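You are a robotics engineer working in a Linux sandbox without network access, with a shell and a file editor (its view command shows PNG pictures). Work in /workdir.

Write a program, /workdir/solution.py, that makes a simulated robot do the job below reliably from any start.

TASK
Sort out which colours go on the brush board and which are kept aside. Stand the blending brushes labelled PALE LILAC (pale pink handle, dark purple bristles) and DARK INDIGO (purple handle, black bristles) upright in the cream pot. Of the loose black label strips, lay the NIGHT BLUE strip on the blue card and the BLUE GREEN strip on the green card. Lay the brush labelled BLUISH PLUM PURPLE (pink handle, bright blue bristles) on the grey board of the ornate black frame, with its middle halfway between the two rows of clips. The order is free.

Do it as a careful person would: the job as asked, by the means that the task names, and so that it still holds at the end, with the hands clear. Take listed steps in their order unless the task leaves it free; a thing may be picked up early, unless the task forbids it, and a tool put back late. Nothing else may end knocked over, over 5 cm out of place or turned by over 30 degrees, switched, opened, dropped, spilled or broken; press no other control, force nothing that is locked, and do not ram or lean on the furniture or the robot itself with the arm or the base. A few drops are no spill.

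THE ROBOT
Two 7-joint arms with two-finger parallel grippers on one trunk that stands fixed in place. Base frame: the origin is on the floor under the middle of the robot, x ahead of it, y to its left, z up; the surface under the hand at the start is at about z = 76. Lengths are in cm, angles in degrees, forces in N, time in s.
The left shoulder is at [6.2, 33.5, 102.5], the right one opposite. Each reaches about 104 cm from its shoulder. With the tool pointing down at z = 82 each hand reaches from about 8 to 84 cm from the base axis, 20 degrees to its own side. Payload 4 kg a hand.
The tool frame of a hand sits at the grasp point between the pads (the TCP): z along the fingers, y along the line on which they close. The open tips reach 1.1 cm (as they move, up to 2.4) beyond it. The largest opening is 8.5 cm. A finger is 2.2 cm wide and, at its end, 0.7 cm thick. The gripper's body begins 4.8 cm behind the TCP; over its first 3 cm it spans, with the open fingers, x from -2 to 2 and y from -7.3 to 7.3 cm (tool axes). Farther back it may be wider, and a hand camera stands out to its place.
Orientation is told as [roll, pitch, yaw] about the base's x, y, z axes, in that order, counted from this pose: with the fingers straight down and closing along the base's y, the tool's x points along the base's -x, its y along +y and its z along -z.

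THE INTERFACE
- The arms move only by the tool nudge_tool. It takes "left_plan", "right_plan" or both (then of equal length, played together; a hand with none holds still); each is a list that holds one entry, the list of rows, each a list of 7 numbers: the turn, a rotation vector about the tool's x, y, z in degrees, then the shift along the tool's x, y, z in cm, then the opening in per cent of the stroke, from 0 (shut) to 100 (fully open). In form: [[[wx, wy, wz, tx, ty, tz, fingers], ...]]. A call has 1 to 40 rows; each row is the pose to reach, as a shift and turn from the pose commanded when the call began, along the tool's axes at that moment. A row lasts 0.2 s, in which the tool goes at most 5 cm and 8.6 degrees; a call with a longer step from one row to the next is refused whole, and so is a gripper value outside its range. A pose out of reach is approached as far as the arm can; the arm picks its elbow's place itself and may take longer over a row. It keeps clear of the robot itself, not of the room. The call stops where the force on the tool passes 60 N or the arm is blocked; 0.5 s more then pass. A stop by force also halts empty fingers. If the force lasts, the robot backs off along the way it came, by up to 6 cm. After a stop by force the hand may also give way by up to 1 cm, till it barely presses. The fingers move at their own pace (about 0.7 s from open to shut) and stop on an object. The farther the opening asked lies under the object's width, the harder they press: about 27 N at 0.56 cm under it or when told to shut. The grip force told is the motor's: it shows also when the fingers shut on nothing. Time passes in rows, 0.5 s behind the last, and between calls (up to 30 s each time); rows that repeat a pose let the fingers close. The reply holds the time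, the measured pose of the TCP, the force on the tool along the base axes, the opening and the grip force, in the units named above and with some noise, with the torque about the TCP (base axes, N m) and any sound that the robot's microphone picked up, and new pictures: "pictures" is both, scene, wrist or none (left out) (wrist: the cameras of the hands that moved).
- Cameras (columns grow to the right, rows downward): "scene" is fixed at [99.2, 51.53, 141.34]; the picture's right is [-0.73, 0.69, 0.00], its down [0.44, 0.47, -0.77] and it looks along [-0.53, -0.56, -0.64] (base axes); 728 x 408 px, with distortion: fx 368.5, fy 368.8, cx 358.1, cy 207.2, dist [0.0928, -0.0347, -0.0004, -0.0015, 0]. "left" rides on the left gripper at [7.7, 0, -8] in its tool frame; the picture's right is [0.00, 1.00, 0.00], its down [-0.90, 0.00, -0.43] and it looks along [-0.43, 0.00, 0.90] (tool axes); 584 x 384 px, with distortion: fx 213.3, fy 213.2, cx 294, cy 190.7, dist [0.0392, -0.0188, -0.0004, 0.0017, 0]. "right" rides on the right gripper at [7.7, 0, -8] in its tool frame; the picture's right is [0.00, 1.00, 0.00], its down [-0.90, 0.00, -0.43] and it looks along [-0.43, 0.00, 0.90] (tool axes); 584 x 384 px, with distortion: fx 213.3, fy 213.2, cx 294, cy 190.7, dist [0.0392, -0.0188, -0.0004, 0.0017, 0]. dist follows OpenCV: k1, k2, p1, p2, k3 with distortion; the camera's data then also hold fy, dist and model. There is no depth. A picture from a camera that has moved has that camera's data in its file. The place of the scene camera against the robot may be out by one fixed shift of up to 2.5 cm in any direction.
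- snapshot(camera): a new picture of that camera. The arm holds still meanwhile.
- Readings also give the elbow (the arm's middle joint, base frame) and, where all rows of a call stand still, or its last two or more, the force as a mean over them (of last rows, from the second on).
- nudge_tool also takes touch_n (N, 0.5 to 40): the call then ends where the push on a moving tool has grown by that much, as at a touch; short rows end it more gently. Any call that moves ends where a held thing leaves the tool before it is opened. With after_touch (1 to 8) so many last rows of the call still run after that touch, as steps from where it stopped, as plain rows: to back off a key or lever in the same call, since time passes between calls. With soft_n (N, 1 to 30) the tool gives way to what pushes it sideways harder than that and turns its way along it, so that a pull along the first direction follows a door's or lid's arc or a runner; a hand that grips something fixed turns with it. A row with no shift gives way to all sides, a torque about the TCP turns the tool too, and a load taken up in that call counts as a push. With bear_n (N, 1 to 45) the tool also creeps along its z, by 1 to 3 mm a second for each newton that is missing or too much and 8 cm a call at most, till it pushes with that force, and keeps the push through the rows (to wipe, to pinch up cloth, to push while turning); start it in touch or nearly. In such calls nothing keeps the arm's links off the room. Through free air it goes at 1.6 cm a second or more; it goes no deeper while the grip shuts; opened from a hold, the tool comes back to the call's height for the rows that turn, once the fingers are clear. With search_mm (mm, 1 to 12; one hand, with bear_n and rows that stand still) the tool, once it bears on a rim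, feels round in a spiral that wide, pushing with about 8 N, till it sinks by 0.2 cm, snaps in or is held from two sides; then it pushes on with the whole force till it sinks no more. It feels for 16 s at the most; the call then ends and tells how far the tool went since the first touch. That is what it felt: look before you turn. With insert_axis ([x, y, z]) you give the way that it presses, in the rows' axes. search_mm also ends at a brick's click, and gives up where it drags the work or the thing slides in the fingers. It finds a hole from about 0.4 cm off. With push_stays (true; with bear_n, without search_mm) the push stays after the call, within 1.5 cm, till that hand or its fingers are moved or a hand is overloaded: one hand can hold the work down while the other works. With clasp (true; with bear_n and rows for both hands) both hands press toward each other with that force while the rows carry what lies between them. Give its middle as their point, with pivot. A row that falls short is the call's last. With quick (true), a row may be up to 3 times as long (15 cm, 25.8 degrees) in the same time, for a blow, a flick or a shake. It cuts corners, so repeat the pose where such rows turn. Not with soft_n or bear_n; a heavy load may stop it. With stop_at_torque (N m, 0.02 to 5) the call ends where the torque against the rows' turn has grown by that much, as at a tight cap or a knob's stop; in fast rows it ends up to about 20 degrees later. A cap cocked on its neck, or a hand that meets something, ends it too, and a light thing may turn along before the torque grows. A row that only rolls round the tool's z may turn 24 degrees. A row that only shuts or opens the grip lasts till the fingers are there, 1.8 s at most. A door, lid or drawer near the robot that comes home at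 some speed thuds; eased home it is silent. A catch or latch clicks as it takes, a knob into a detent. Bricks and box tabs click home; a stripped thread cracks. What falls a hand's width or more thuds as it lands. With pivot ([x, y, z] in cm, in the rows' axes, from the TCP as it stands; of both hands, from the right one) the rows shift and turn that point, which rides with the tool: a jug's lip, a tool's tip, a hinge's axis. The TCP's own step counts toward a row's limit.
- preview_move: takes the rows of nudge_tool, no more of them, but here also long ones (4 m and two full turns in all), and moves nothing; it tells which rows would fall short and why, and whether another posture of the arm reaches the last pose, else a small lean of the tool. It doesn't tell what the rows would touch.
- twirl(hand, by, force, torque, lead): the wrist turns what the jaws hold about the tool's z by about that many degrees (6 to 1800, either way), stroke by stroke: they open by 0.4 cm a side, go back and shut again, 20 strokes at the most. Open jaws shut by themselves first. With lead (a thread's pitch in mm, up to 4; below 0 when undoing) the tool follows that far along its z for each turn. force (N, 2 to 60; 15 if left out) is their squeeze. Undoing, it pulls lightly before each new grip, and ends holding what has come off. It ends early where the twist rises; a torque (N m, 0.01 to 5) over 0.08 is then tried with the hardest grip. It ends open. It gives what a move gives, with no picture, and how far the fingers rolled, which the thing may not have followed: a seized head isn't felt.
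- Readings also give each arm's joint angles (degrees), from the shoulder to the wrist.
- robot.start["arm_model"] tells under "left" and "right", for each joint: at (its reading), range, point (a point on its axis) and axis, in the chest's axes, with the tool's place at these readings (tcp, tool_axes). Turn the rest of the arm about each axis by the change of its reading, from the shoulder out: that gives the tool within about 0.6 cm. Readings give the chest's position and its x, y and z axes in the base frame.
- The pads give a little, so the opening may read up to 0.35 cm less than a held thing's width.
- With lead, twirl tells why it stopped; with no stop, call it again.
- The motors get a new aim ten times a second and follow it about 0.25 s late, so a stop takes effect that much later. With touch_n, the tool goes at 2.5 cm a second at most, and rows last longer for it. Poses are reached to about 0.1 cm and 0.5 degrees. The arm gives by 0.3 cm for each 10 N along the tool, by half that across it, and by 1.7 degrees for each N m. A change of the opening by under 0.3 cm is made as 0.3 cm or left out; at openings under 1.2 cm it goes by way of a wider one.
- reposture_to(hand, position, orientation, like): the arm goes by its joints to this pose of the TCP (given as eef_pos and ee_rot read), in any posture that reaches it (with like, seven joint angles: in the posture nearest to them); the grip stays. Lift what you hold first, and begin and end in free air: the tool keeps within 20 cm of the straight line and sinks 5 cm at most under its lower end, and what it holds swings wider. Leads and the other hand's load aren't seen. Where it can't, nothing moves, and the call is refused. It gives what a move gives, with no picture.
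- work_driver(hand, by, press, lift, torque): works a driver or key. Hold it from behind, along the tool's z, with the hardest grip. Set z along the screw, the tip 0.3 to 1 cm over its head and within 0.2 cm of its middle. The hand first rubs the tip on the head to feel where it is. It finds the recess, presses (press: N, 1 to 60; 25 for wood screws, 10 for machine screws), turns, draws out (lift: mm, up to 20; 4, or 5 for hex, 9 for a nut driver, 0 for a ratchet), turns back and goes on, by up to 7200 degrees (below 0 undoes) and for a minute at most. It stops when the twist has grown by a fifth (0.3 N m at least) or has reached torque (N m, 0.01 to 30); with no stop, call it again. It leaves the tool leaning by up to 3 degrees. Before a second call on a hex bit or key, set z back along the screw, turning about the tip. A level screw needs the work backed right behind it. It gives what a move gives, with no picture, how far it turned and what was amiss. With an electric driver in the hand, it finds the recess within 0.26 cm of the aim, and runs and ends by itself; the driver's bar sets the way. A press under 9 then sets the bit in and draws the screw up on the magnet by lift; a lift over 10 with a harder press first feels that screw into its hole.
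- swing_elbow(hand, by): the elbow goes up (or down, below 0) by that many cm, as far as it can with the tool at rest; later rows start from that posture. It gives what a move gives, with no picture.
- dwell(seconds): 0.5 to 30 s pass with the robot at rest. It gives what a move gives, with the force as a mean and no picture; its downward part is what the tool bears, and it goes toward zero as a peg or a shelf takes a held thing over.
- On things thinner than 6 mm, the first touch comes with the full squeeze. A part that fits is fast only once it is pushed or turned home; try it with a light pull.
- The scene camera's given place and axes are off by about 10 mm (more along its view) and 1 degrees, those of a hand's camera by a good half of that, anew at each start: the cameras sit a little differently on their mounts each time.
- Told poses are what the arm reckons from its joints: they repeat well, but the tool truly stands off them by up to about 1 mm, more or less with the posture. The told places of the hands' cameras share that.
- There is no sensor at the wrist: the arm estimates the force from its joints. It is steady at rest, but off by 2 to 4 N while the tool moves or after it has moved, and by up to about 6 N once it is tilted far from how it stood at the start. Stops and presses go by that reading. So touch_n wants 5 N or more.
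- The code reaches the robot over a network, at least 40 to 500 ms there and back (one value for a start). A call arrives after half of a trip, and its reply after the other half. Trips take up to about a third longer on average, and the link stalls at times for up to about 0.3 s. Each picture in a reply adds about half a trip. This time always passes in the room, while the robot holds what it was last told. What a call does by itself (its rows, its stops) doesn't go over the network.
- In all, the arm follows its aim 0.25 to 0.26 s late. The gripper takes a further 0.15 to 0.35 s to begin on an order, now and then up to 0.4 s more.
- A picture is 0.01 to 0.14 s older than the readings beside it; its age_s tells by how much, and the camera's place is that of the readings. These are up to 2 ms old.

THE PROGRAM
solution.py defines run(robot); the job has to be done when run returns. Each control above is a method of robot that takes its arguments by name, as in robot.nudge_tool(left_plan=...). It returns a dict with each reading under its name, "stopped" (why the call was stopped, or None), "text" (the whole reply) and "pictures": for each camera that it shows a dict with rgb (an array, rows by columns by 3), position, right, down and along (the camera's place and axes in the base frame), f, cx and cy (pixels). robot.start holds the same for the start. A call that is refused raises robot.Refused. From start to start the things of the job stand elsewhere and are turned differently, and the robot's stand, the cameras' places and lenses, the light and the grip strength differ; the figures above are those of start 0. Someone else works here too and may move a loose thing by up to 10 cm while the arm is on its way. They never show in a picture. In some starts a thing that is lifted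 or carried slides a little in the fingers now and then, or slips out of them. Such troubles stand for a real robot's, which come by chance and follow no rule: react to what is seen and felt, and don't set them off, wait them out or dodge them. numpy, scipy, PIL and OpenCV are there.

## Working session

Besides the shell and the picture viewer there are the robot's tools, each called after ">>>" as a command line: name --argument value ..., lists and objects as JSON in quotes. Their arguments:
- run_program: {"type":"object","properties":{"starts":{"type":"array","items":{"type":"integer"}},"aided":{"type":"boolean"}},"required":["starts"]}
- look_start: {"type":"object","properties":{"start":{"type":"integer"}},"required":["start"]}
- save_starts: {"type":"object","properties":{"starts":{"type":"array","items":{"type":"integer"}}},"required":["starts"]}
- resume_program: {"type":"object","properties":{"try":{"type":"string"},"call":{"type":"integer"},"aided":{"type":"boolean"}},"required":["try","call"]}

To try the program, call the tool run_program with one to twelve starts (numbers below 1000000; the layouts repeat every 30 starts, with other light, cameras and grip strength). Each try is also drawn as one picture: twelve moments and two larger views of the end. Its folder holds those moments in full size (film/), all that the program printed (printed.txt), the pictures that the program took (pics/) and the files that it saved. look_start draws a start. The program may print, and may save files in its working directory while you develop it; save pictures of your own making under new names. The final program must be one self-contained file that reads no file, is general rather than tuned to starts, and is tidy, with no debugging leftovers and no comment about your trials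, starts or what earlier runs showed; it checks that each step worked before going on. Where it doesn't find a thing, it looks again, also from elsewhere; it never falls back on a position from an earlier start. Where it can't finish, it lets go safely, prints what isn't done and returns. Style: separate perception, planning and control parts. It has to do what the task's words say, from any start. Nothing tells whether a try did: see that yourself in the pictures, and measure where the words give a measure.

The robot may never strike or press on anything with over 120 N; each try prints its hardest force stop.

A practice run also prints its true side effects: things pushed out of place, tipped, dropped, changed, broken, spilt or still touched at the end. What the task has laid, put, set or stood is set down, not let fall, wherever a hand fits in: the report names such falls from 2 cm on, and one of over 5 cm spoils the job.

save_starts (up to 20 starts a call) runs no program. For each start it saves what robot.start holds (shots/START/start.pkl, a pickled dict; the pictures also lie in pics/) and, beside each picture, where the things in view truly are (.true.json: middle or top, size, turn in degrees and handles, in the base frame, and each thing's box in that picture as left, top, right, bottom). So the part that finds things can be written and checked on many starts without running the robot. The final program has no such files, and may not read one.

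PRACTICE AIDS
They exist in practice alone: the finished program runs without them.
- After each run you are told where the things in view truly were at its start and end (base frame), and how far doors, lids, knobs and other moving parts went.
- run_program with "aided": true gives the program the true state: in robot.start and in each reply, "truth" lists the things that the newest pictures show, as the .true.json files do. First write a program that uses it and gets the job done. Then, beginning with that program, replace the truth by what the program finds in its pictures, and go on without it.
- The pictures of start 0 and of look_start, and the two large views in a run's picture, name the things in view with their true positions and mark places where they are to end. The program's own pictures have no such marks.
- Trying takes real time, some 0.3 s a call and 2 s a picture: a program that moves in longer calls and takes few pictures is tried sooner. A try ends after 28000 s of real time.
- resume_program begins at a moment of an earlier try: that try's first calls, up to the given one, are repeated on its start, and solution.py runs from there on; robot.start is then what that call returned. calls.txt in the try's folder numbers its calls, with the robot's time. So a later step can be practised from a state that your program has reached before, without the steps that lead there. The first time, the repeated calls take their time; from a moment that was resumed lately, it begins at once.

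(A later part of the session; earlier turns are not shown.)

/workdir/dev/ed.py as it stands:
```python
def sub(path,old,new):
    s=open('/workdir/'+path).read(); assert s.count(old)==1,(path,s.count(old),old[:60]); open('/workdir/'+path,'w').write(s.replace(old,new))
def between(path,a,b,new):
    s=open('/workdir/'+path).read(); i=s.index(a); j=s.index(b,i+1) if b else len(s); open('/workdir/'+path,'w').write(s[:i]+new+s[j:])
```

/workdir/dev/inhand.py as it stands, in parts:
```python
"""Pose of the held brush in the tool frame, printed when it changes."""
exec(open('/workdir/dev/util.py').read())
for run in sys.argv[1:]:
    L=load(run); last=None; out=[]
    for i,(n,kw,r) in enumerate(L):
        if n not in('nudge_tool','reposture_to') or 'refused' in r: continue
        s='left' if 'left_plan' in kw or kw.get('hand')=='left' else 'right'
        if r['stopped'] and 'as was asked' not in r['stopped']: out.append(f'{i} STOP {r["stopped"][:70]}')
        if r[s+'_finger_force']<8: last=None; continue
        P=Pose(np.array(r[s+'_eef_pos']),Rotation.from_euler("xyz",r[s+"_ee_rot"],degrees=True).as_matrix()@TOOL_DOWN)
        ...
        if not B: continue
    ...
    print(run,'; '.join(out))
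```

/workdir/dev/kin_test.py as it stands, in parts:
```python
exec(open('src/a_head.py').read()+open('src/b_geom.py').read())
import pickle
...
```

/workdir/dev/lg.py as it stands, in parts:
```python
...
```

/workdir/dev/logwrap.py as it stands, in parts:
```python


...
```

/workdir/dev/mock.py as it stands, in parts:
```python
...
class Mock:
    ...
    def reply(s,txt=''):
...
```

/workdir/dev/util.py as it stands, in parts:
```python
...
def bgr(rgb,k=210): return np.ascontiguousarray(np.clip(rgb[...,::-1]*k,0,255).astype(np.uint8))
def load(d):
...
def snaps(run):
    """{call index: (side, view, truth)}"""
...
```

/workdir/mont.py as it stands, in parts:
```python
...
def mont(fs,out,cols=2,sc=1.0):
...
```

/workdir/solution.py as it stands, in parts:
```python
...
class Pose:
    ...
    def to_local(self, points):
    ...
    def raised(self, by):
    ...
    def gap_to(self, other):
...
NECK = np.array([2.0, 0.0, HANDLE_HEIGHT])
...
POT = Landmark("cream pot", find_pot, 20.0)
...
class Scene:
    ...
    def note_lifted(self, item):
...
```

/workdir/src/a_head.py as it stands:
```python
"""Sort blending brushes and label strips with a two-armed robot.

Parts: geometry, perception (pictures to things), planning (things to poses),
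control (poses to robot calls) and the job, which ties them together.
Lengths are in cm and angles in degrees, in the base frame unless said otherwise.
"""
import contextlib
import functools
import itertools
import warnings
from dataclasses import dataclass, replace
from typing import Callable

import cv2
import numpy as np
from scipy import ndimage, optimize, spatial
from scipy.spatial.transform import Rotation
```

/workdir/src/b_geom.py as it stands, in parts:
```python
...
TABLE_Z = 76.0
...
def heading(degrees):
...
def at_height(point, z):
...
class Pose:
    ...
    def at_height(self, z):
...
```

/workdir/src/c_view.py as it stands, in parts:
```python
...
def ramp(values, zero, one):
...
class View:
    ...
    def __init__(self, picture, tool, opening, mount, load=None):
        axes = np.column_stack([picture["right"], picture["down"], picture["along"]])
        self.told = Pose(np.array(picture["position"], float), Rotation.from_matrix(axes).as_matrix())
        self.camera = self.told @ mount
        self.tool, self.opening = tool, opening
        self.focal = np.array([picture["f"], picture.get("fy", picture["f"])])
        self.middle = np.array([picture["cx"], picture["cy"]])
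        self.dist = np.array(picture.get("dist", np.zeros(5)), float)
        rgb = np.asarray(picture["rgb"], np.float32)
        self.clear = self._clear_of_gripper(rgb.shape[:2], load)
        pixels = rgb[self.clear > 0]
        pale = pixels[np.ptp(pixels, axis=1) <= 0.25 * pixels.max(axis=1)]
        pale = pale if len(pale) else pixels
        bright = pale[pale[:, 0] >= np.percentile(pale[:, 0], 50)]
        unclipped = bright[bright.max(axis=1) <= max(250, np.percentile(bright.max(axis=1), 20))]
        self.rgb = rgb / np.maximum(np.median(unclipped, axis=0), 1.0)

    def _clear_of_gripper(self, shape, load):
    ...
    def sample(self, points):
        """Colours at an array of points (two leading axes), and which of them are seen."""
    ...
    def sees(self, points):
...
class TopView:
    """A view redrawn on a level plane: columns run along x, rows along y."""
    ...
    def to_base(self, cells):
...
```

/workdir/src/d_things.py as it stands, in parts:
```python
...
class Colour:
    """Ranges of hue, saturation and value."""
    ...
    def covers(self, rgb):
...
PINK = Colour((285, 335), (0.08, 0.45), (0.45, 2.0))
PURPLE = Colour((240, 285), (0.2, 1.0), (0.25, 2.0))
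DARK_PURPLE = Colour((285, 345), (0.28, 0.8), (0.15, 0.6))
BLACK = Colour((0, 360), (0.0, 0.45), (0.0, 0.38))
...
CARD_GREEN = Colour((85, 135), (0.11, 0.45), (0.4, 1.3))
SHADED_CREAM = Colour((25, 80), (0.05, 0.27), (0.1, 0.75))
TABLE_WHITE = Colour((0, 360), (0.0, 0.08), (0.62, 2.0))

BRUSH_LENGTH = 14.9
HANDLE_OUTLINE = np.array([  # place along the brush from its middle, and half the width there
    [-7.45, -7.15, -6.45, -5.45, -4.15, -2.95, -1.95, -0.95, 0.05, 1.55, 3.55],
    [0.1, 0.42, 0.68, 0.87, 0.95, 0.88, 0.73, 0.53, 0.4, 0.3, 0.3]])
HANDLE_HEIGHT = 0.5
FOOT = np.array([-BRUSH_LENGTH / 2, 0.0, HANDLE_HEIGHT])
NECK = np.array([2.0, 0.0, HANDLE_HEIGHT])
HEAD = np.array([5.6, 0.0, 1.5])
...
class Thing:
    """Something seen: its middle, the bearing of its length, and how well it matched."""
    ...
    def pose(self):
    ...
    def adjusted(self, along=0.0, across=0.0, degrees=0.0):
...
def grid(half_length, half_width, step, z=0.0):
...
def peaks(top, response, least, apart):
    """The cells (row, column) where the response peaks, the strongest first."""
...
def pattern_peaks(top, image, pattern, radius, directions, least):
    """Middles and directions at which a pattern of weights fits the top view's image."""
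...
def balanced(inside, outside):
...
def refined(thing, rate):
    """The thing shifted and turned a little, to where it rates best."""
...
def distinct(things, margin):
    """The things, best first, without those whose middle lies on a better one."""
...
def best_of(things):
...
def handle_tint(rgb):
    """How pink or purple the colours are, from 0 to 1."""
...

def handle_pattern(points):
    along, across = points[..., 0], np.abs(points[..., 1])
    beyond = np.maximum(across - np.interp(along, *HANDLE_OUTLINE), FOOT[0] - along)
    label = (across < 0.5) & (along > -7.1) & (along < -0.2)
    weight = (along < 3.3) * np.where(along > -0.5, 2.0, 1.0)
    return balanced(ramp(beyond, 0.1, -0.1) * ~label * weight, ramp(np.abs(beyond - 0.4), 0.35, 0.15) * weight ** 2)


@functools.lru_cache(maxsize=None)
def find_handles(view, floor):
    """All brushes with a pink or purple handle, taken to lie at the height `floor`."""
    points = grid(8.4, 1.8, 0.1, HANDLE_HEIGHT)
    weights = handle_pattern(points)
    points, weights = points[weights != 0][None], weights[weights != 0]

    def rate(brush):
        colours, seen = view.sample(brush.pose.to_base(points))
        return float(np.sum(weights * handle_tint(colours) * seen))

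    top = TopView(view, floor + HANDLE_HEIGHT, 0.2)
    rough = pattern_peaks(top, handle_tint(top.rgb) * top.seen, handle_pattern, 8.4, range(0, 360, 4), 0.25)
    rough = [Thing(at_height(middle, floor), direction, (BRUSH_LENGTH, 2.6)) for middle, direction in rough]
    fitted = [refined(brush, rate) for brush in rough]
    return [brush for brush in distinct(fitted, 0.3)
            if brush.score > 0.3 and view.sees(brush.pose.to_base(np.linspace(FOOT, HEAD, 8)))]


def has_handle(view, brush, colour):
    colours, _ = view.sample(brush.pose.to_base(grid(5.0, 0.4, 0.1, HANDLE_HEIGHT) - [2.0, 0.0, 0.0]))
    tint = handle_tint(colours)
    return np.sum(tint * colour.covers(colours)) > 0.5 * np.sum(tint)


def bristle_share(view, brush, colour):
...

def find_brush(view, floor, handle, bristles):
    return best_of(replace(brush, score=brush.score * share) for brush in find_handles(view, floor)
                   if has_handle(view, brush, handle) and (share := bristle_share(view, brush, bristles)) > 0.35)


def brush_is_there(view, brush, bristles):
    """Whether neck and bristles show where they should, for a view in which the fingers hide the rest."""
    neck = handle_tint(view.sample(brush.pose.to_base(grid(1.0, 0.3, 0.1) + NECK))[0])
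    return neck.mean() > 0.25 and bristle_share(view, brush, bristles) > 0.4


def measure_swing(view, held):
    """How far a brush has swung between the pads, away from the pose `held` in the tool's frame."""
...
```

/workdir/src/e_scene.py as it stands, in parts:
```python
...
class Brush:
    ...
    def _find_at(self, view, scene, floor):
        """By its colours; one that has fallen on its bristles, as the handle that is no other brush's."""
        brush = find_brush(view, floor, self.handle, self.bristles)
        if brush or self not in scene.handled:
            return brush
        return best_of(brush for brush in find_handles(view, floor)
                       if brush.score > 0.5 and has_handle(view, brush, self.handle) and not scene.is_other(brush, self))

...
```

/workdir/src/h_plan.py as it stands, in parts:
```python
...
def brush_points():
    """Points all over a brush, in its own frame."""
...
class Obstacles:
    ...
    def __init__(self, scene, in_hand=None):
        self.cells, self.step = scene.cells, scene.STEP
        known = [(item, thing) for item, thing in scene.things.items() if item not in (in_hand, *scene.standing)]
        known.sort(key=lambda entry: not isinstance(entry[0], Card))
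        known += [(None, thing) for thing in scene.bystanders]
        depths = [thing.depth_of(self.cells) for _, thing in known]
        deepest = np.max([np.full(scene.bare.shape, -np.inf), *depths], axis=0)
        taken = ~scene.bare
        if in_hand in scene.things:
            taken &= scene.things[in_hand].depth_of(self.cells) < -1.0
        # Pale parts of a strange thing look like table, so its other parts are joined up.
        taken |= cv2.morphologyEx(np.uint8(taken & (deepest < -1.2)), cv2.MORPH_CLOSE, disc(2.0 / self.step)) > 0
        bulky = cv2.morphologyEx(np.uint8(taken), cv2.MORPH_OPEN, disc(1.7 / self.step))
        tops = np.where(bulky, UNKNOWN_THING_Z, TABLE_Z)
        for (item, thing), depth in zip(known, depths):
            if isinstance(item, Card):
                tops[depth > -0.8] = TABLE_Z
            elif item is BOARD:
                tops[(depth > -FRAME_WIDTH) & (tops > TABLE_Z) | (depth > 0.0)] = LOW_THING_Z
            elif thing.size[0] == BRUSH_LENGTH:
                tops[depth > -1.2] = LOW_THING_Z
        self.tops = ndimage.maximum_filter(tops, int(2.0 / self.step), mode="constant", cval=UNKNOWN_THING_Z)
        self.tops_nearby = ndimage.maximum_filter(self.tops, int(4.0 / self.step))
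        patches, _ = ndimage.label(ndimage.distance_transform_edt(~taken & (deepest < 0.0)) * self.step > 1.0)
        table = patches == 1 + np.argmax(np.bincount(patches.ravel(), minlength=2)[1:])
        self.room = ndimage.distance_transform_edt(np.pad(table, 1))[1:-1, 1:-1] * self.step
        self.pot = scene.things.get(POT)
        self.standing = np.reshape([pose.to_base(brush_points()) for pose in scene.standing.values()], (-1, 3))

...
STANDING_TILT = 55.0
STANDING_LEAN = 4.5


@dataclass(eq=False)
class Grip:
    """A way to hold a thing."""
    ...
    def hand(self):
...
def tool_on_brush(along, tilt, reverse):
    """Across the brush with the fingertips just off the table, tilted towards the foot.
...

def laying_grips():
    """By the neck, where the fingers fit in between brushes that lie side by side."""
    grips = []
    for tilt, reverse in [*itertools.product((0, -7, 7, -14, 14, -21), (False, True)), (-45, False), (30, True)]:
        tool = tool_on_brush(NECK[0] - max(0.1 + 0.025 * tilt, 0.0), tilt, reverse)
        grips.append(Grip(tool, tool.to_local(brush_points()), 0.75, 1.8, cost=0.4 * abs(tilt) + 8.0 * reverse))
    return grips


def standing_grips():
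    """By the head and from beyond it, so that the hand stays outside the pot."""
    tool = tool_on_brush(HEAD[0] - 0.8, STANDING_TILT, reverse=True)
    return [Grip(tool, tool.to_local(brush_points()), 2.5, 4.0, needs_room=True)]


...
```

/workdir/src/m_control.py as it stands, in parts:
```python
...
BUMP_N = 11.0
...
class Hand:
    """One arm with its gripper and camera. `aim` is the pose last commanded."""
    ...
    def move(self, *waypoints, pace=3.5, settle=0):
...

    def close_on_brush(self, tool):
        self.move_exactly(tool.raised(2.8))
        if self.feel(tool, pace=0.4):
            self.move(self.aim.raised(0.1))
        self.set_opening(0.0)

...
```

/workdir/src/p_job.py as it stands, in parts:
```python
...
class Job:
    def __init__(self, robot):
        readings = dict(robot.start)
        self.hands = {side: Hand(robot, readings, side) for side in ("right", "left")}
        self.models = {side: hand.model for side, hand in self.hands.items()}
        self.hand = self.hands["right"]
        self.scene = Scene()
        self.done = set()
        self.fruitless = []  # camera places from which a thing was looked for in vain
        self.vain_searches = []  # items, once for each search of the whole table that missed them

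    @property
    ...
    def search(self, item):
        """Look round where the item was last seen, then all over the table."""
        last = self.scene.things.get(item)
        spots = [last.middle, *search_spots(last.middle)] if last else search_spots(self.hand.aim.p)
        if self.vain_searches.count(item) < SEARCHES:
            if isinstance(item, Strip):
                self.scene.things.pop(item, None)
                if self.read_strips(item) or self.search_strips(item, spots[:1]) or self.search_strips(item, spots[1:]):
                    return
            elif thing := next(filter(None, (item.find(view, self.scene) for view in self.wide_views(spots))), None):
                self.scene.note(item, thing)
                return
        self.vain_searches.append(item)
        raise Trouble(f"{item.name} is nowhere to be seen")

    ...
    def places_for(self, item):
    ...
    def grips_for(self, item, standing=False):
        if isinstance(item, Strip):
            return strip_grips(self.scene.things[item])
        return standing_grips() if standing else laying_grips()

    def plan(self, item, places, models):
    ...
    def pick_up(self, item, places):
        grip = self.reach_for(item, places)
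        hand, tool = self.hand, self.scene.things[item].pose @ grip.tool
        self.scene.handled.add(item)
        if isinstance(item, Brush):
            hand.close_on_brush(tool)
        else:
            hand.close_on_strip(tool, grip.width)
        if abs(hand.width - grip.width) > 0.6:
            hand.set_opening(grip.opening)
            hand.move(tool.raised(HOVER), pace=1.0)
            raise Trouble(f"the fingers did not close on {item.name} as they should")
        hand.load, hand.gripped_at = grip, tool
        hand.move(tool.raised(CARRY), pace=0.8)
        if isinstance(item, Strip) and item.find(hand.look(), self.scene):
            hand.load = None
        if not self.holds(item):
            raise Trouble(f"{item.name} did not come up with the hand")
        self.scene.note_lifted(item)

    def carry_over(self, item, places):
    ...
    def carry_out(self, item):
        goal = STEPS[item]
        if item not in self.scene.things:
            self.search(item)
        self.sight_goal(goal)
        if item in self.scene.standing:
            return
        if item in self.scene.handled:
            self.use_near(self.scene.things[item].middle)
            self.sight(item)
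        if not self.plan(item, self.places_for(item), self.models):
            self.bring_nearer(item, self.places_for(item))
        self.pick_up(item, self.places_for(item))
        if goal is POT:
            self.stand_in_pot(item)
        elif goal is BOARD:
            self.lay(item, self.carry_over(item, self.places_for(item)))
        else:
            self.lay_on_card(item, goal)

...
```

```bash
cd /workdir && cp -r src old/src_v2 && python3 - <<'EOF'
exec(open('dev/ed.py').read())
sub('src/c_view.py','''        self.rgb = rgb / np.maximum(np.median(unclipped, axis=0), 1.0)
''','''        white = np.maximum(np.median(unclipped, axis=0), 1.0)
        self.rgb = np.minimum(rgb / white, np.float32(255.0 / white.max()))
''')
between('src/d_things.py','''@functools.lru_cache(maxsize=None)
def find_handles''','def has_handle','''@functools.lru_cache(maxsize=None)
def handle_probes():
    points = grid(8.4, 1.8, 0.1, HANDLE_HEIGHT)
    weights = handle_pattern(points)
    return points[weights != 0][None], weights[weights != 0]


def handle_match(view, brush):
    points, weights = handle_probes()
    colours, seen = view.sample(brush.pose.to_base(points))
    return float(np.sum(weights * handle_tint(colours) * seen))


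@functools.lru_cache(maxsize=None)
def find_handles(view, floor):
    """All brushes with a pink or purple handle, taken to lie at the height `floor`."""
    top = TopView(view, floor + HANDLE_HEIGHT, 0.2)
    rough = pattern_peaks(top, handle_tint(top.rgb) * top.seen, handle_pattern, 8.4, range(0, 360, 4), 0.25)
    rough = [Thing(at_height(middle, floor), direction, (BRUSH_LENGTH, 2.6)) for middle, direction in rough]
    fitted = [refined(brush, functools.partial(handle_match, view)) for brush in rough]
    return [brush for brush in distinct(fitted, 0.3)
            if brush.score > 0.3 and view.sees(brush.pose.to_base(np.linspace(FOOT, HEAD, 8)))]


''')
between('src/d_things.py','def find_brush','def brush_is_there','''def find_brush(view, floor, handle, bristles):
    """Where glare hides part of a handle, the bristles tell how far along its line the brush lies."""
    def rate(brush):
        return handle_match(view, brush) * min(bristle_share(view, brush, bristles), 0.85)

    brushes = [max(map(brush.adjusted, np.linspace(-3.0, 3.0, 31)), key=rate)
               for brush in find_handles(view, floor) if has_handle(view, brush, handle)]
    return best_of(replace(brush, score=rate(brush)) for brush in brushes
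                   if bristle_share(view, brush, bristles) > 0.45 and handle_match(view, brush) > 0.25)


''')
sub('src/d_things.py','SHADED_CREAM = Colour((25, 80), (0.05, 0.27), (0.1, 0.75))','SHADED_CREAM = Colour((-30, 80), (0.015, 0.27), (0.1, 0.75))')
EOF
export OMP_NUM_THREADS=1; python3 dev/ev_all.py pot 0 runs/023_* runs/024_*;  python3 dev/ev_all.py brush 0 runs/024_start17 runs/023_*  runs/024_start1[04689]
```

```text
023_start13 n=9 err 0.12/0.29 
023_start15 n=10 err 0.19/0.31 
023_start22 n=8 err 0.23/0.28 
023_start25 n=10 err 0.11/0.16 
023_start26 n=8 err 0.13/0.33 
023_start29 n=8 err 0.27/0.32 
024_start10 n=9 err 0.09/0.14 
024_start12 n=8 err 0.22/0.31 
024_start14 n=9 err 0.17/0.33 
024_start16 n=8 err 0.11/0.16 
024_start17 n=30 err 0.25/0.42 
024_start18 n=13 err 0.12/0.34 
024_start19 n=9 err 0.14/0.18 
024_start29 n=8 err 0.26/0.31 
024_start17 n=58 err 0.20/0.81 miss37BLUI miss40PALE miss43BLUI miss43PALE miss49BLUI miss52BLUI miss55BLUI miss55PALE miss58BLUI miss64BLUI miss73BLUI miss82BLUI miss85PALE miss271PALE miss275PALE miss278PALE miss281PALE miss360PALE miss363PALE miss366PALE miss369PALE miss372PALE miss375PALE miss397PALE miss400PALE miss403PALE 
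023_start13 n=16 err 0.15/0.26 
023_start15 n=15 err 0.17/0.46 miss27PALE
023_start22 n=18 err 0.22/0.75 
023_start25 n=16 err 0.10/0.25 
023_start26 n=17 err 0.17/0.39 
023_start29 n=17 err 0.17/0.65 
024_start10 n=18 err 0.22/0.54 
024_start14 n=14 err 0.13/0.31 
024_start16 n=17 err 0.20/0.54 
024_start18 n=27 err 0.13/0.28 
024_start19 n=11 err 0.08/0.19 
```

```bash
cd /workdir && cat > dev/t1.py <<'EOF'
exec(open('/workdir/dev/util.py').read())
ims=[]
for run,I_ in (('runs/024_start17',(37,271,275,278,85)),('runs/023_start15',(27,))):
  SN=snaps(run)
  for i in I_:
    s,v,T=SN[i]
    print(i,[ (np.round(b.middle[:2]).tolist(),round(b.direction),round(float(b.score),2)) for b in find_handles(v,TABLE_Z) if has_handle(v,b,PINK)])
    print('   true',[(t['centre'][:2],round(max(handle_match(v,Thing(at_height(t['centre'],76),t['yaw'],(1,1)).adjusted(0,a)) for a in (-.2,-.1,0,.1,.2)),2)) for t in T if t['name']=='blending brush' and -9<t['centre'][1]<4])
    top=TopView(v,76.5,0.05,((52,-10),(73,5))); ims.append(bgr(top.rgb,250))
mont(ims,'/workdir/v/m.png',3,1.0)
EOF
python3 dev/t1.py
```

```text
37 [([60.0, -5.0], 178, 0.58), ([61.0, -1.0], 173, 0.54), ([61.0, 2.0], 7, 0.53), ([60.0, -8.0], 179, 0.51)]
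   true [([62.5, 2.1], 0.49), ([62.6, -7.3], 0.43), ([62.8, -4.4], 0.46), ([63.7, -1.0], 0.39)]
271 [([64.0, 2.0], 194, 0.61), ([65.0, -1.0], 357, 0.45), ([62.0, -5.0], 0, 0.38), ([57.0, 0.0], 13, 0.36)]
   true [([62.5, 2.1], 0.57), ([63.7, -1.0], 0.4), ([62.8, -4.4], 0.33)]
275 [([59.0, 1.0], 185, 0.43)]
   true [([62.5, 2.1], 0.24), ([63.7, -1.0], 0.03), ([62.8, -4.4], 0.0)]
278 [([64.0, 2.0], 195, 0.57), ([62.0, -5.0], 0, 0.45), ([62.0, -1.0], 350, 0.4)]
   true [([62.5, 2.1], 0.48), ([63.7, -1.0], 0.32), ([62.8, -4.4], 0.41)]
85 [([63.0, 2.0], 198, 0.63), ([62.0, -4.0], 0, 0.6), ([64.0, -1.0], 356, 0.56), ([63.0, -7.0], 1, 0.53)]
   true [([62.5, 2.1], 0.57), ([62.6, -7.3], 0.53), ([63.7, -1.0], 0.54), ([62.8, -4.4], 0.56)]
27 [([69.0, -1.0], 355, 0.66), ([68.0, -8.0], 1, 0.64), ([69.0, -5.0], 0, 0.63), ([70.0, 2.0], 189, 0.62)]
   true [([67.5, 2.1], 0.61), ([67.6, -7.3], 0.62)]
```

View /workdir/v/m.png

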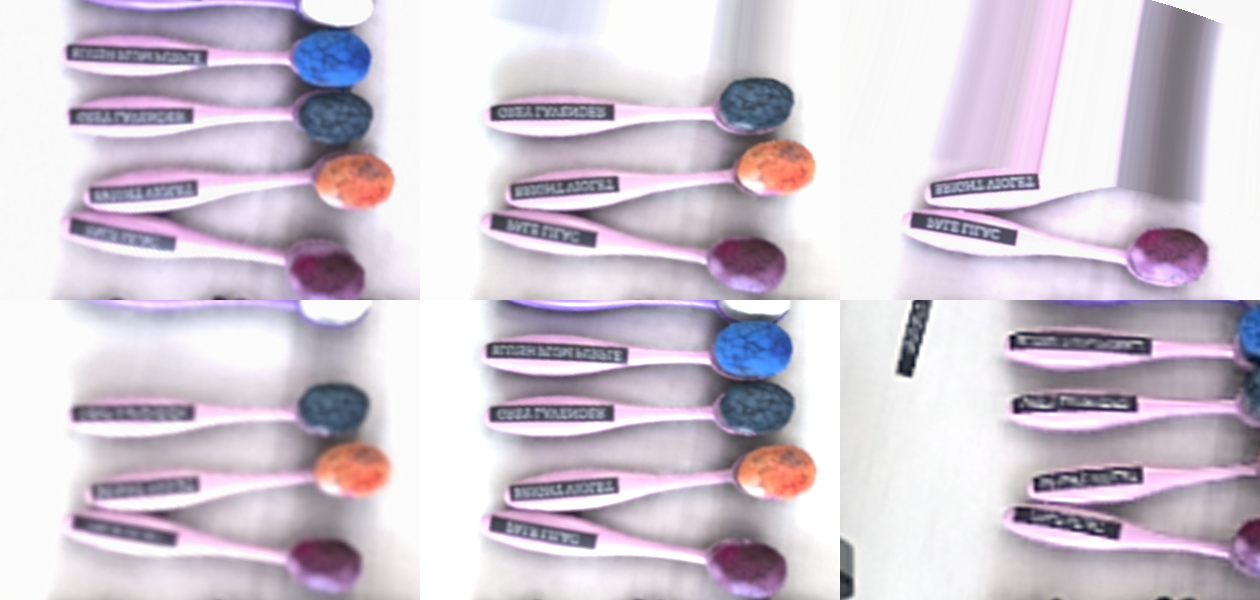

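```bash
cd /workdir && python3 - <<'EOF'
exec(open('dev/ed.py').read())
old=open('old/src_v2/d_things.py').read()
a='''@functools.lru_cache(maxsize=None)
def find_handles'''
between('src/d_things.py','''@functools.lru_cache(maxsize=None)
def handle_probes''','def brush_is_there',old[old.index(a):old.index('def brush_is_there')])
between('src/d_things.py','def handle_pattern','@functools','''def handle_pattern(points):
    """Tint on the handle, none round it and none on its label, which tells the foot from the head."""
    along, across = points[..., 0], np.abs(points[..., 1])
    beyond = np.maximum(across - np.interp(along, *HANDLE_OUTLINE), FOOT[0] - along)
    near_label = (across < 0.5) & (along > -7.1) & (along < -0.2)
    label = ramp(across, 0.35, 0.15) * (along > -6.8) * (along < -2.5)
    weight = (along < 3.3) * np.where(along > -0.5, 2.0, 1.0)
    inside, outside = ramp(beyond, 0.1, -0.1) * ~near_label, ramp(np.abs(beyond - 0.4), 0.35, 0.15)
    return balanced(inside * weight, outside * weight ** 2) - np.float32(0.25 * label / label.sum())


''')
sub('src/e_scene.py','brush.score > 0.5 and','brush.score > 0.4 and')
EOF
export OMP_NUM_THREADS=1; python3 dev/ev_all.py brush 0 runs/024_start17 runs/023_*  runs/024_start1[04689]; python3 dev/ev_all.py brush 275 runs/023_start1? runs/024_start1[04]
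```

```text
024_start17 n=57 err 0.31/1.55 off27DARK[1.1 0.2] miss37BLUI miss40PALE miss43BLUI miss43PALE off46BLUI[1.  0.1] miss49BLUI miss52BLUI miss55BLUI miss55PALE miss58BLUI miss61BLUI miss64BLUI off70BLUI[1.  0.2] miss275PALE off278PALE[-1.5 -0.1] miss281PALE miss360PALE miss363PALE miss366PALE miss369PALE miss372PALE miss375PALE mis
023_start13 n=16 err 0.18/0.98 off28BLUI[ 1.  -0.1]
023_start15 n=15 err 0.20/1.06 off27BLUI[ 1.1 -0.3]
023_start22 n=18 err 0.22/1.09 off27BLUI[ 1.1 -0.1]
023_start25 n=16 err 0.14/0.86 
023_start26 n=17 err 0.24/1.13 off27BLUI[ 1.1 -0.2] off27DARK[ 1.1 -0.2]
023_start29 n=17 err 0.15/0.71 
024_start10 n=18 err 0.27/1.12 off27BLUI[ 1.1 -0.4]
024_start14 n=14 err 0.12/0.31 
024_start16 n=15 err 0.21/1.14 off29BLUI[ 1.1 -0.1]
024_start18 n=26 err 0.16/0.29 
024_start19 n=12 err 0.16/0.92 off27BLUI[ 0.9 -0.1]
023_start13 n=13 err 0.44/1.34 miss10BLUI miss13BLUI miss13PALE miss16BLUI off28DARK[ 1.  -0.2] off28PALE[-1.3 -0.4] miss37BLUI miss196PALE
023_start15 n=13 err 0.18/0.32 miss9BLUI miss12BLUI miss12PALE miss15BLUI miss27PALE miss36BLUI miss199PALE
024_start10 n=13 err 0.23/0.50 miss9BLUI miss12BLUI miss15BLUI miss27PALE miss36BLUI miss197PALE
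024_start14 n=11 err 0.19/0.31 miss24PALE miss27BLUI miss30PALE miss36BLUI
```

```bash
cd /workdir && python3 - <<'EOF'
exec(open('dev/ed.py').read())
between('src/d_things.py','def handle_pattern','def has_handle','''def handle_pattern(points):
    along, across = points[..., 0], np.abs(points[..., 1])
    beyond = np.maximum(across - np.interp(along, *HANDLE_OUTLINE), FOOT[0] - along)
    label = (across < 0.5) & (along > -7.1) & (along < -0.2)
    weight = (along < 3.3) * np.where(along > -0.5, 2.0, 1.0)
    return balanced(ramp(beyond, 0.1, -0.1) * ~label * weight, ramp(np.abs(beyond - 0.4), 0.35, 0.15) * weight ** 2)


@functools.lru_cache(maxsize=None)
def handle_probes():
    points = grid(8.4, 1.8, 0.1, HANDLE_HEIGHT)
    weights = handle_pattern(points)
    return points[weights != 0][None], weights[weights != 0]


def handle_match(view, brush):
    points, weights = handle_probes()
    colours, seen = view.sample(brush.pose.to_base(points))
    return float(np.sum(weights * handle_tint(colours) * seen))


def fit_brushes(view, floor, guesses):
    """Brushes fitted by their handles, from rough middles and directions; only those seen from end to end."""
    rough = [Thing(at_height(middle, floor), direction, (BRUSH_LENGTH, 2.6)) for middle, direction in guesses]
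    fitted = [refined(brush, functools.partial(handle_match, view)) for brush in rough]
    return [brush for brush in distinct(fitted, 0.3) if view.sees(brush.pose.to_base(np.linspace(FOOT, HEAD, 8)))]


@functools.lru_cache(maxsize=None)
def find_handles(view, floor):
    """All brushes with a pink or purple handle, taken to lie at the height `floor`."""
    top = TopView(view, floor + HANDLE_HEIGHT, 0.2)
    guesses = pattern_peaks(top, handle_tint(top.rgb) * top.seen, handle_pattern, 8.4, range(0, 360, 4), 0.25)
    return [brush for brush in fit_brushes(view, floor, guesses) if brush.score > 0.3]


''')
between('src/d_things.py','def find_brush','def brush_is_there','''def find_brush(view, floor, handle, bristles):
    """A patch of the bristles' colour from which a handle of the right colour leads off."""
    top, guesses = TopView(view, floor + HEAD[2], 0.2), []
    radius = np.linalg.norm(grid(2.6, 2.6, top.step), axis=2)
    patch = balanced(ramp(radius, 1.8, 0.8), np.abs(radius - 2.3) < 0.3)
    for cell in peaks(top, cv2.filter2D(np.float32(bristles.covers(top.rgb) & top.seen), -1, patch), 0.3, 1.0)[:20]:
        brushes = [Thing(at_height(top.points[cell], floor) - HEAD[0] * heading(direction), direction, ())
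                   for direction in range(0, 360, 2)]
        best = best_of(replace(brush, score=handle_match(view, brush)) for brush in brushes)
        if best.score > 0.15 and has_handle(view, best, handle):
            guesses.append((best.middle, best.direction))
    return best_of(replace(brush, score=brush.score * share) for brush in fit_brushes(view, floor, guesses)
                   if brush.score > 0.22 and (share := bristle_share(view, brush, bristles)) > 0.5)


''')
sub('src/e_scene.py','brush.score > 0.4 and','brush.score > 0.5 and')
EOF
export OMP_NUM_THREADS=1; time python3 dev/ev_all.py brush 0 runs/024_start17 runs/023_*  runs/024_start1[04689]; python3 dev/ev_all.py brush 275 runs/023_start1? runs/024_start1[04]
```

```text
024_start17 n=63 err 0.17/1.00 miss43PALE off46BLUI[1.  0.1] miss55PALE off73PALE[-1. -0.] FALSE79DARK 0.22 miss278PALE miss281PALE miss366PALE miss372PALE FALSE403DARK 0.19 miss403PALE FALSE409DARK 0.18
023_start13 n=16 err 0.15/0.24 
023_start15 n=16 err 0.21/0.84 
023_start22 n=18 err 0.17/0.36 
023_start25 n=16 err 0.10/0.23 
023_start26 n=17 err 0.18/0.79 
023_start29 n=17 err 0.16/0.83 off30PALE[0.8 0.5]
024_start10 n=18 err 0.24/0.89 
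024_start14 n=14 err 0.11/0.31 
024_start16 n=17 err 0.18/0.39 
024_start18 n=27 err 0.17/0.62 
024_start19 n=12 err 0.10/0.21 
023_start13 n=16 err 0.51/1.37 off10BLUI[1.  0.2] off13BLUI[1.  0.2] off13PALE[-1.4  0. ] off16BLUI[1.1 0.1] off25PALE[0.9 0. ] miss28PALE
023_start15 n=13 err 0.22/0.93 off15BLUI[ 0.9 -0. ] miss27PALE miss36BLUI FALSE199DARK 0.21 miss199PALE
024_start10 n=15 err 0.20/0.67 miss27PALE
024_start14 n=13 err 0.21/0.98 off12PALE[-1.  -0.3] miss24PALE miss30PALE
real	3m49.638s
user	6m46.471s
sys	0m2.656s
```

```bash
cd /workdir && cat > dev/t1.py <<'EOF'
exec(open('/workdir/dev/util.py').read())
SN=snaps('runs/024_start17')
for i in (79,403,409):
    s,v,T=SN[i]; b=find_brush(v,76,PURPLE,BLACK); print(i,np.round(v.camera.p),np.round(b.middle,1),round(b.direction),handle_match(v,b),bristle_share(v,b,BLACK))
for i in (43,55,73,278,281,366,372,403,271,275):
    s,v,T=SN[i]; b=Thing(np.array([62.5,2.1,76]),9,(14.9,2.6)); f=fit_brushes(v,76,[(b.middle,9)])
    c=cv2.cvtColor(v.sample(b.pose.to_base(grid(1.3,.9,.1)+HEAD))[0],cv2.COLOR_RGB2HSV).reshape(-1,3)
    print(i,np.round(v.camera.p),'%.2f %.2f'%(handle_match(v,b),bristle_share(v,b,DARK_PURPLE)),[(np.round(x.middle[:2],1),round(bristle_share(v,x,DARK_PURPLE),2)) for x in f],np.percentile(c,[10,50,90],axis=0).T.round(2).tolist())
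EOF
python3 dev/t1.py
```

```text
79 [ 56.  24. 108.] [65.2  5.7 76. ] 143 0.22994619607925415 0.9610136452241715
403 [ 65.  12. 109.] [70.5  5.4 76. ] 38 0.22147727012634277 0.8615984405458089
409 [ 74.  23. 109.] [70.6  5.5 76. ] 40 0.2251673936843872 0.7992202729044834
43 [ 63.  -8. 110.] 0.36 0.81 [(array([61. ,  1.7]), 0.32)] [[295.76, 317.19, 325.12], [0.31, 0.38, 0.51], [0.35, 0.46, 0.64]]
55 [ 65.   2. 109.] 0.36 0.75 [(array([61.3,  1.7]), 0.47)] [[283.29, 314.02, 324.95], [0.33, 0.37, 0.49], [0.33, 0.44, 0.75]]
73 [64. -8. 97.] 0.53 0.93 [(array([62.3,  2. ]), 0.82)] [[304.18, 319.1, 327.77], [0.32, 0.39, 0.56], [0.29, 0.39, 0.5]]
278 [ 63.   1. 110.] 0.45 0.80 [(array([61. ,  1.7]), 0.4)] [[289.9, 321.14, 329.6], [0.3, 0.37, 0.5], [0.32, 0.42, 0.69]]
281 [ 54.  12. 110.] 0.29 0.65 [(array([62.7,  2.1]), 0.63)] [[283.69, 319.59, 330.67], [0.28, 0.36, 0.5], [0.39, 0.48, 0.89]]
366 [ 62.   1. 110.] 0.41 0.78 [(array([61.2,  1.7]), 0.43)] [[284.83, 315.2, 324.46], [0.32, 0.37, 0.5], [0.32, 0.42, 0.72]]
372 [ 76.  12. 110.] 0.31 0.68 [(array([61.1,  1.6]), 0.41)] [[277.27, 308.43, 324.57], [0.33, 0.36, 0.44], [0.34, 0.44, 0.83]]
403 [ 65.  12. 109.] 0.29 0.66 [(array([61.2,  1.6]), 0.41)] [[272.96, 307.02, 323.48], [0.33, 0.36, 0.47], [0.36, 0.44, 0.86]]
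271 [62.  2. 97.] 0.57 0.80 [(array([62.5,  2.1]), 0.78)] [[289.71, 321.1, 332.32], [0.31, 0.37, 0.53], [0.32, 0.43, 0.69]]
275 [61.  8. 96.] 0.09 0.62 [(array([62.6,  1.8]), 0.72)] [[281.1, 311.79, 325.31], [0.31, 0.36, 0.5], [0.42, 0.51, 0.98]]
```

```bash
cd /workdir && python3 - <<'EOF'
exec(open('dev/ed.py').read())
between('src/d_things.py','def fit_brushes','def has_handle','''def fit_brushes(view, rough, rate):
    """The rough brushes fitted to where they rate best; only those seen from end to end."""
    fitted = distinct([refined(brush, rate) for brush in rough], 0.3)
    return [brush for brush in fitted if view.sees(brush.pose.to_base(np.linspace(FOOT, HEAD, 8)))]


@functools.lru_cache(maxsize=None)
def find_handles(view, floor):
    """All brushes with a pink or purple handle, taken to lie at the height `floor`."""
    top = TopView(view, floor + HANDLE_HEIGHT, 0.2)
    rough = pattern_peaks(top, handle_tint(top.rgb) * top.seen, handle_pattern, 8.4, range(0, 360, 4), 0.25)
    rough = [Thing(at_height(middle, floor), direction, BRUSH_SIZE) for middle, direction in rough]
    return [brush for brush in fit_brushes(view, rough, functools.partial(handle_match, view)) if brush.score > 0.3]


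''')
between('src/d_things.py','def find_brush','def brush_is_there','''def find_brush(view, floor, handle, bristles):
    """A patch of the bristles' colour from which a handle of the right colour leads off."""
    def rate(brush):
        return handle_match(view, brush) * min(bristle_share(view, brush, bristles), 0.8)

    top, rough = TopView(view, floor + HEAD[2], 0.2), []
    radius = np.linalg.norm(grid(2.6, 2.6, top.step), axis=2)
    patch = balanced(ramp(radius, 1.8, 0.8), np.abs(radius - 2.3) < 0.3)
    for cell in peaks(top, cv2.filter2D(np.float32(bristles.covers(top.rgb) & top.seen), -1, patch), 0.3, 1.0)[:20]:
        head = at_height(top.points[cell], floor)
        brush = max((Thing(head - HEAD[0] * heading(way), way, BRUSH_SIZE) for way in range(0, 360, 2)),
                    key=functools.partial(handle_match, view))
        if handle_match(view, brush) > 0.15 and has_handle(view, brush, handle):
            rough.append(brush)
    return best_of(brush for brush in fit_brushes(view, rough, rate)
                   if handle_match(view, brush) > 0.33 and bristle_share(view, brush, bristles) > 0.5)


''')
s=open('src/d_things.py').read()
if 'BRUSH_SIZE =' not in s:
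    sub('src/d_things.py','BRUSH_LENGTH = 14.9\n','BRUSH_SIZE = (14.9, 2.6)\n')
    sub('src/d_things.py','-BRUSH_LENGTH / 2','-BRUSH_SIZE[0] / 2')
    sub('src/h_plan.py','thing.size[0] == BRUSH_LENGTH','thing.size == BRUSH_SIZE')
EOF
grep -n BRUSH_LENGTH src/*.py dev/mock.py; export OMP_NUM_THREADS=1; time python3 dev/ev_all.py brush 0 runs/024_start17 runs/023_start1?  runs/024_start1[08] runs/023_start29; python3 dev/ev_all.py brush 275 runs/023_start1?
```

```text
dev/mock.py:20:        B=lambda x,y,a:Thing(np.array([x,y,76.])+off,a,(BRUSH_LENGTH,2.6),1); S=lambda x,y,a,L:Thing(np.array([x,y,STRIP_Z])+off,a,(L,.9),1)
024_start17 n=66 err 0.17/0.89 miss52BLUI miss275PALE miss281PALE miss363PALE miss369PALE miss467PALE
023_start13 n=16 err 0.16/0.29 
023_start15 n=16 err 0.22/0.50 
024_start10 n=18 err 0.22/0.53 off33PALE[ 0.5 -0.2]
024_start18 n=27 err 0.14/0.28 off27PALE[0.1 0.2]
023_start29 n=18 err 0.15/0.49 off30PALE[0.4 0.5]
023_start13 n=16 err 0.36/1.05 off10BLUI[1.  0.2] off16BLUI[1.  0.1] off34PALE[0.4 0. ]
023_start15 n=13 err 0.20/0.92 off15BLUI[ 0.9 -0. ] miss27PALE miss36BLUI miss199PALE
real	2m27.075s
user	4m24.746s
sys	0m2.166s
```

```bash
cd /workdir && sed -i 's/(BRUSH_LENGTH,2.6)/BRUSH_SIZE/' dev/mock.py; python3 dev/inhand.py runs/024_start14; python3 dev/lg.py runs/024_start14 170 215 | cut -c1-250; cat src/g_kin.py
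```

```text
runs/024_start14 *43 [-1.9  0.   1.3] w0.76 f42; *147 [-1.8 -0.   1.2] w0.76 f43; *166 [2.9 0.  6.1] w2.56 f43; *209 [2.9 0.  6.3] w2.56 f43; *241 [-1.7  0.   1.3] w0.79 f42; *261 [ 2.9 -0.   6.2] w2.48 f43; CHANGED 264 [ 2.8 -0.   5.9] w2.48 f43
170 reposture_to REFUSED it found no way there; nothing moved
171 reposture_to REFUSED it found no way there; nothing moved
172 reposture_to REFUSED it found no way there; nothing moved
173 reposture_to REFUSED it found no way there; nothing moved
174 dwell r 380.0 [29.99, -65.96, 107.93] [   0    0 -120] F 0.4 w 8.52 [-40  13  18  86  -4  82 119] 
175 reposture_to REFUSED it found no way there; nothing moved
176 reposture_to REFUSED it found no way there; nothing moved
177 repos l 386.6 [37.58, -11.26, 101.29] [ 0 55 94] F 2.3 w 2.56 [ 12  22 -26 117 -82  32 123] 
178 preview every row is in reach
179 nudge l 389.5 [37.58, -11.28, 82.34] [ 0 55 94] F 1.1 w 2.56 [  27   47   -6  124 -121   46  174] 
180 nudge l 391.9 [37.61, -11.21, 78.99] [ 0 55 94] F 2.5 w 2.56 [  38   53    8  124 -122   58  172] 
181 nudge l 394.4 [37.59, -11.28, 78.35] [ 0 55 94] F 3.0 w 2.56 [  40   54   12  124 -123   61  171] stopped in row 8 (left hand): TOUCH
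182 nudge l 396.6 [37.59, -11.28, 78.35] [ 0 55 94] F 2.2 w 4.08 [  40   54   12  124 -123   61  171] 
183 nudge l 398.5 [37.6, -11.22, 83.38] [ 0 55 94] F 0.6 w 4.08 [  41   46   12  125 -118   57  164] 
184 preview left hand would fall short: row 5, 6, 7, 8, 9, 10, 11, 12, 13, 14, 15, 16, 17, 18, 19, 20, 21, 22, 23, 24 (row 5: joint 6, 7 at its end (1 is at the shoulder); short by 0.4 cm and 3.0 degrees; another
185 preview every row is in reach
186 nudge l 402.5 [37.61, -11.34, 101.19] [ 0 55 94] F 0.2 w 4.08 [ 41  20  12 118 -89  46 125] 
187 repos l 409.4 [33.36, 38.22, 101.38] [ 0 10 80] F -1.0 w 4.08 [-89  13 -79 110   4  71 108] 
188 preview every row is in reach
189 nudge l 411.4 [33.32, 38.11, 96.77] [ 0 10 80] F 0.2 w 4.08 [-81  18 -74 116   8  62 103] 
190 nudge l 414.0 [33.32, 38.11, 96.78] [ 0 10 80] F 0.2 w 8.52 [-81  18 -74 116   8  62 103] 
191 snap left
192 preview every row is in reach
193 nudge l 419.2 [30.03, 66.01, 107.98] [  0   0 120] F -0.1 w 8.52 [-91  21 -54  83  17  84  98] 
194 preview every row is in reach
195 nudge r 425.4 [42.92, -17.97, 87.71] [ 0 10  0] F 0.8 w 8.52 [  4  32 -23 100   9  59 150] 
196 nudge r 426.8 [43.09, -17.92, 87.74] [ 0 10  0] F 1.7 w 8.52 [  4  33 -23 100   9  59 150] 
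197 snap right
198 preview every row is in reach
199 nudge r 431.5 [43.16, -17.84, 87.72] [ 0 10  0] F 1.7 w 8.52 [  4  33 -23 100   9  59 150] 
200 snap right
201 nudge r 435.6 [43.16, -17.84, 87.73] [ 0 10  0] F 1.8 w 3.96 [  4  33 -23 100   9  59 150] 
202 preview every row is in reach
203 nudge r 442.4 [39.16, -14.9, 85.17] [  25  -25 -162] F -0.1 w 3.96 [57 47 29 89 -2 77 -6] 
204 nudge r 447.8 [37.77, -11.16, 83.31] [ 0 55 93] F 0.5 w 3.96 [  89   75   67   83  -17   86 -112] 
205 snap right
206 nudge r 449.9 [37.77, -11.16, 81.06] [ 0 55 93] F 1.1 w 3.96 [  88   78   66   83  -18   84 -113] 
207 nudge r 451.3 [37.73, -11.1, 81.25] [ 0 55 93] F -0.1 w 3.96 [  88   77   66   82  -19   85 -113] 
208 nudge r 453.6 [37.73, -11.15, 78.45] [ 0 55 93] F 1.3 w 3.96 [  88   80   65   82  -21   84 -114] 
209 nudge r 456.2 [37.72, -11.16, 78.47] [ 0 55 93] F 1.6 w 2.56 [  88   80   65   82  -21   84 -114] 
210 nudge r 458.2 [37.69, -11.16, 82.45] [ 0 55 93] F -1.0 w 2.56 [  88   76   67   83  -18   85 -112] 
211 preview every row is in reach
212 nudge r 464.6 [33.81, 29.38, 102.68] [  0 -40 110] F 0.9 w 2.52 [ 75  43  48  70 -71  75 -91] 
213 nudge r 466.0 [33.71, 29.35, 102.47] [  0 -40 110] F 1.2 w 2.52 [ 76  43  48  71 -72  74 -90] 
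214 snap right
# ======================================================================
# Planning
# ======================================================================


@dataclass
class Posture:
    joints: np.ndarray
    ease: float


class ArmModel:
    """Closed-form postures of a shoulder-elbow-wrist arm, with the elbow up."""

    SWIVELS = np.radians(np.arange(-30.0, 66.0, 5.0))
    STRETCH_RESERVE = 0.5
    TRUNK_CLEARANCE = 16.0
    ARM_CLEARANCE = 24.0

    def __init__(self, start, side):
        model = start["arm_model"][side]
        points = np.array(list(model["point"]) + [model["tcp"]], float)
        axes, tool = unit(model["axis"]), np.array(model["tool_axes"], float).T
        for j, reading in enumerate(model["at"]):
            undo = turn(axes[j], -reading)
            points[j + 1:] = (points[j + 1:] - points[j]) @ undo.T + points[j]
            axes[j + 1:] = axes[j + 1:] @ undo.T
            tool = undo @ tool
        self.shoulder = at_height(points[0], points[1, 2]) + start["chest position"]
        self.upper, self.fore, self.hand = np.diff(points[[1, 3, 5, 7], 2])
        self.signs = np.sign(axes[:, 1] + axes[:, 2])
        self.tool_at_zero = tool
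        self.limits = np.array(model["range"], float)
        self.limits[5, 0] = 5.0  # a straight wrist may flip over
        self.outward = np.sign(self.shoulder[1])
        self.barred = []

    def poses_at(self, joints):
        angles, frames, points = np.radians(joints * self.signs), Rotation.identity(len(joints)), self.shoulder
        for k, length in enumerate((self.upper, self.fore, self.hand)):
            frames = frames * Rotation.from_euler("ZY", angles[:, 2 * k:2 * k + 2])
            points = points + frames.apply(length * UP)
        frames = frames * Rotation.from_euler("Z", angles[:, 6:])
        return list(map(Pose, points, frames.as_matrix() @ self.tool_at_zero))

    def posture(self, pose):
        """The posture farthest from the joints' ends, or None if out of reach."""
        span = pose.p - self.hand * pose.R[:, 2] - self.shoulder
        length = np.linalg.norm(span)
        if not self.upper - self.fore < length < self.upper + self.fore - self.STRETCH_RESERVE:
            return None
        wrist, other_shoulder = self.shoulder + span, self.shoulder * [1, -1, 1]
        if np.hypot(*wrist[:2]) < self.TRUNK_CLEARANCE or ground_distance(wrist, other_shoulder) < self.ARM_CLEARANCE:
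            return None
        if any(np.all(np.less(pose.gap_to(barred), (2.0, 10.0))) for barred in self.barred):
            return None
        along = span / length
        above = unit(UP - along * along[2])
        aside = self.outward * np.cross(above, along)
        foot = (self.upper ** 2 + length ** 2 - self.fore ** 2) / (2 * length)
        ring = np.outer(np.cos(self.SWIVELS), above) + np.outer(np.sin(self.SWIVELS), aside)
        elbows = foot * along + np.sqrt(self.upper ** 2 - foot ** 2) * ring
        frames, joints = Rotation.identity(len(elbows)), []
        for link in (unit(elbows), unit(span - elbows), pose.R[:, 2].copy()):
            v = frames.apply(link, inverse=True)
            pair = np.c_[np.arctan2(v[:, 1], v[:, 0]), np.arccos(np.clip(v[:, 2], -1, 1))]
            frames = frames * Rotation.from_euler("ZY", pair)
            joints.append(pair)
        v = frames.apply(pose.R @ self.tool_at_zero[0], inverse=True)
        joints = np.degrees(np.c_[np.hstack(joints), np.arctan2(v[:, 1], v[:, 0])]) * self.signs
        room = np.minimum(joints - self.limits[:, 0], self.limits[:, 1] - joints).min(axis=1)
        ease = np.minimum(room, min(25.0, 8.0 + 3.0 * (self.upper + self.fore - length)))
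        ease -= 0.15 * np.abs(np.degrees(self.SWIVELS) - 15.0)
        ease[(room < 3.0) | (elbows[:, 2] < 0.0)] = -np.inf
        best = np.argmax(ease)
        return Posture(joints[best], ease[best]) if np.isfinite(ease[best]) else None

    def ease(self, *poses):
        """The least ease of these poses; minus infinity if one is out of reach."""
        least = np.inf
        for pose in poses:
            posture = self.posture(pose)
            if posture is None:
                return -np.inf
            least = min(least, posture.ease)
        return least

    def lifted(self, pose, by):
        """The pose raised straight up, or swung up where the arm can't do that."""
        return pose.raised(by) if self.posture(pose.raised(by)) else self.swung_up(pose, by)

    def swung_up(self, pose, by):
        """The pose turned about the shoulder till it is so much higher."""
        arm = pose.p - self.shoulder
        before, after = np.degrees(np.arcsin(np.clip((arm[2] + np.array([0.0, by])) / np.linalg.norm(arm), -1, 1)))
        swing = turn(unit(np.cross(arm, UP)), after - before)
        return Pose(self.shoulder + swing @ arm, swing @ pose.R)
```

```bash
cd /workdir && python3 - <<'EOF'
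exec(open('dev/ed.py').read())
if 'HOLDS' not in open('src/h_plan.py').read():
    between('src/h_plan.py','def laying_grips','def standing_grips','''def laying_grips(misses):
    """By the neck, where the fingers fit in between brushes that lie side by side; after a miss, by another part."""
    grips, (along, width, opening) = [], HOLDS[misses % len(HOLDS)]
    for tilt, reverse in [*itertools.product((0, -7, 7, -14, 14, -21), (False, True)), (-45, False), (30, True)]:
        tool = tool_on_brush(along - max(0.1 + 0.025 * tilt, 0.0), tilt, reverse)
        grips.append(Grip(tool, tool.to_local(brush_points()), width, opening, cost=0.4 * abs(tilt) + 8.0 * reverse))
    return grips


''')
    sub('src/h_plan.py','STANDING_LEAN = 4.5\n','''STANDING_LEAN = 4.5
HOLDS = [  # place along the brush, its width there, and the opening that clears it
    (NECK[0], 0.75, 1.8), (-3.5, 1.5, 3.0), (HEAD[0], 2.4, 3.8), (-0.5, 1.0, 2.6)]
''')
    sub('src/m_control.py','''    def close_on_brush(self, tool):
''','''    def is_caught(self):
        """Whether what the fingers hold resists a slight lift."""
        self.move(self.aim.raised(0.5), pace=0.5, settle=1)
        return self.readings[self.side + "_wrist_force"][2] < -BUMP_N

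    def close_on_brush(self, tool):
''')
    sub('src/p_job.py','''        self.vain_searches = []  # items, once for each search of the whole table that missed them
''','''        self.vain_searches = collections.Counter()
        self.missed_grips = collections.Counter()
''')
    sub('src/p_job.py','self.vain_searches.count(item) <','self.vain_searches[item] <')
    sub('src/p_job.py','self.vain_searches.append(item)','self.vain_searches[item] += 1')
    sub('src/p_job.py','else laying_grips()','else laying_grips(self.missed_grips[item])')
    sub('src/p_job.py','''        if abs(hand.width - grip.width) > 0.6:
''','''        if abs(hand.width - grip.width) > 0.6 or hand.is_caught():
            self.missed_grips[item] += 1
''')
    sub('src/p_job.py','''        self.scene.note_lifted(item)
''','''        self.missed_grips[item] = 0
        self.scene.note_lifted(item)
''')
    sub('src/p_job.py','''        if not self.plan(item, self.places_for(item), self.models):
''','''        if goal is POT and self.missed_grips[item] or not self.plan(item, self.places_for(item), self.models):
''')
    sub('src/a_head.py','import contextlib\n','import collections\nimport contextlib\n')
EOF
cat > dev/slip.py <<'EOF'


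_nudge0 = Hand._nudge
_state = {}
def _nudge(self, poses, **options):
    rng = _state.setdefault('rng', np.random.default_rng(int(abs(self.robot.start['left_eef_pos'][0]) * 1000) + SEED))
    if self.load and not options and len(poses) > 6 and self.aim.gap_to(poses[-1])[0] > 8:
        kind = 'strip' if self.load.width > 4 else 'head' if self.load.needs_room else 'neck'
        if _state.get(kind, 0) < LIMIT[kind] and rng.random() < 0.7:
            _state[kind] = _state.get(kind, 0) + 1
            k = int(rng.integers(2, len(poses)))
            _nudge0(self, poses[:k]); self.aim = poses[k - 1]
            was = self.opening
            self.opening = min(self.width + 2.2, 8.5); _nudge0(self, [self.aim] * 4)
            self.opening = was; reply = dict(_nudge0(self, [self.aim] * 4))
            print('INJECTED', kind, np.round(self.aim.p), reply['time'])
            reply['stopped'] = 'the held thing left the tool'
            return reply
    return _nudge0(self, poses, **options)
Hand._nudge = _nudge
SEED = 1
LIMIT = {'strip': 1, 'head': 1, 'neck': 2}
EOF
cat src/*.py dev/slip.py dev/logwrap.py > solution.py; sed -i 's/> 1500/> 2000/' solution.py; python3 -c "import solution"; OMP_NUM_THREADS=1 python3 dev/mock.py 3 2>&1 | tail -3
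```

```text
3 t=499 snaps=55 cpu=39 l:BLUI>78,24/t11 r:NIGH>35,-5/t0/spin5 r:BLUE>29,-30/t9/spin7 r:DARK>42,-22/t0 r:DARK>31,19/t11/az90 l:PALE>42,14/t0 l:PALE>31,26/t61/az70 
```

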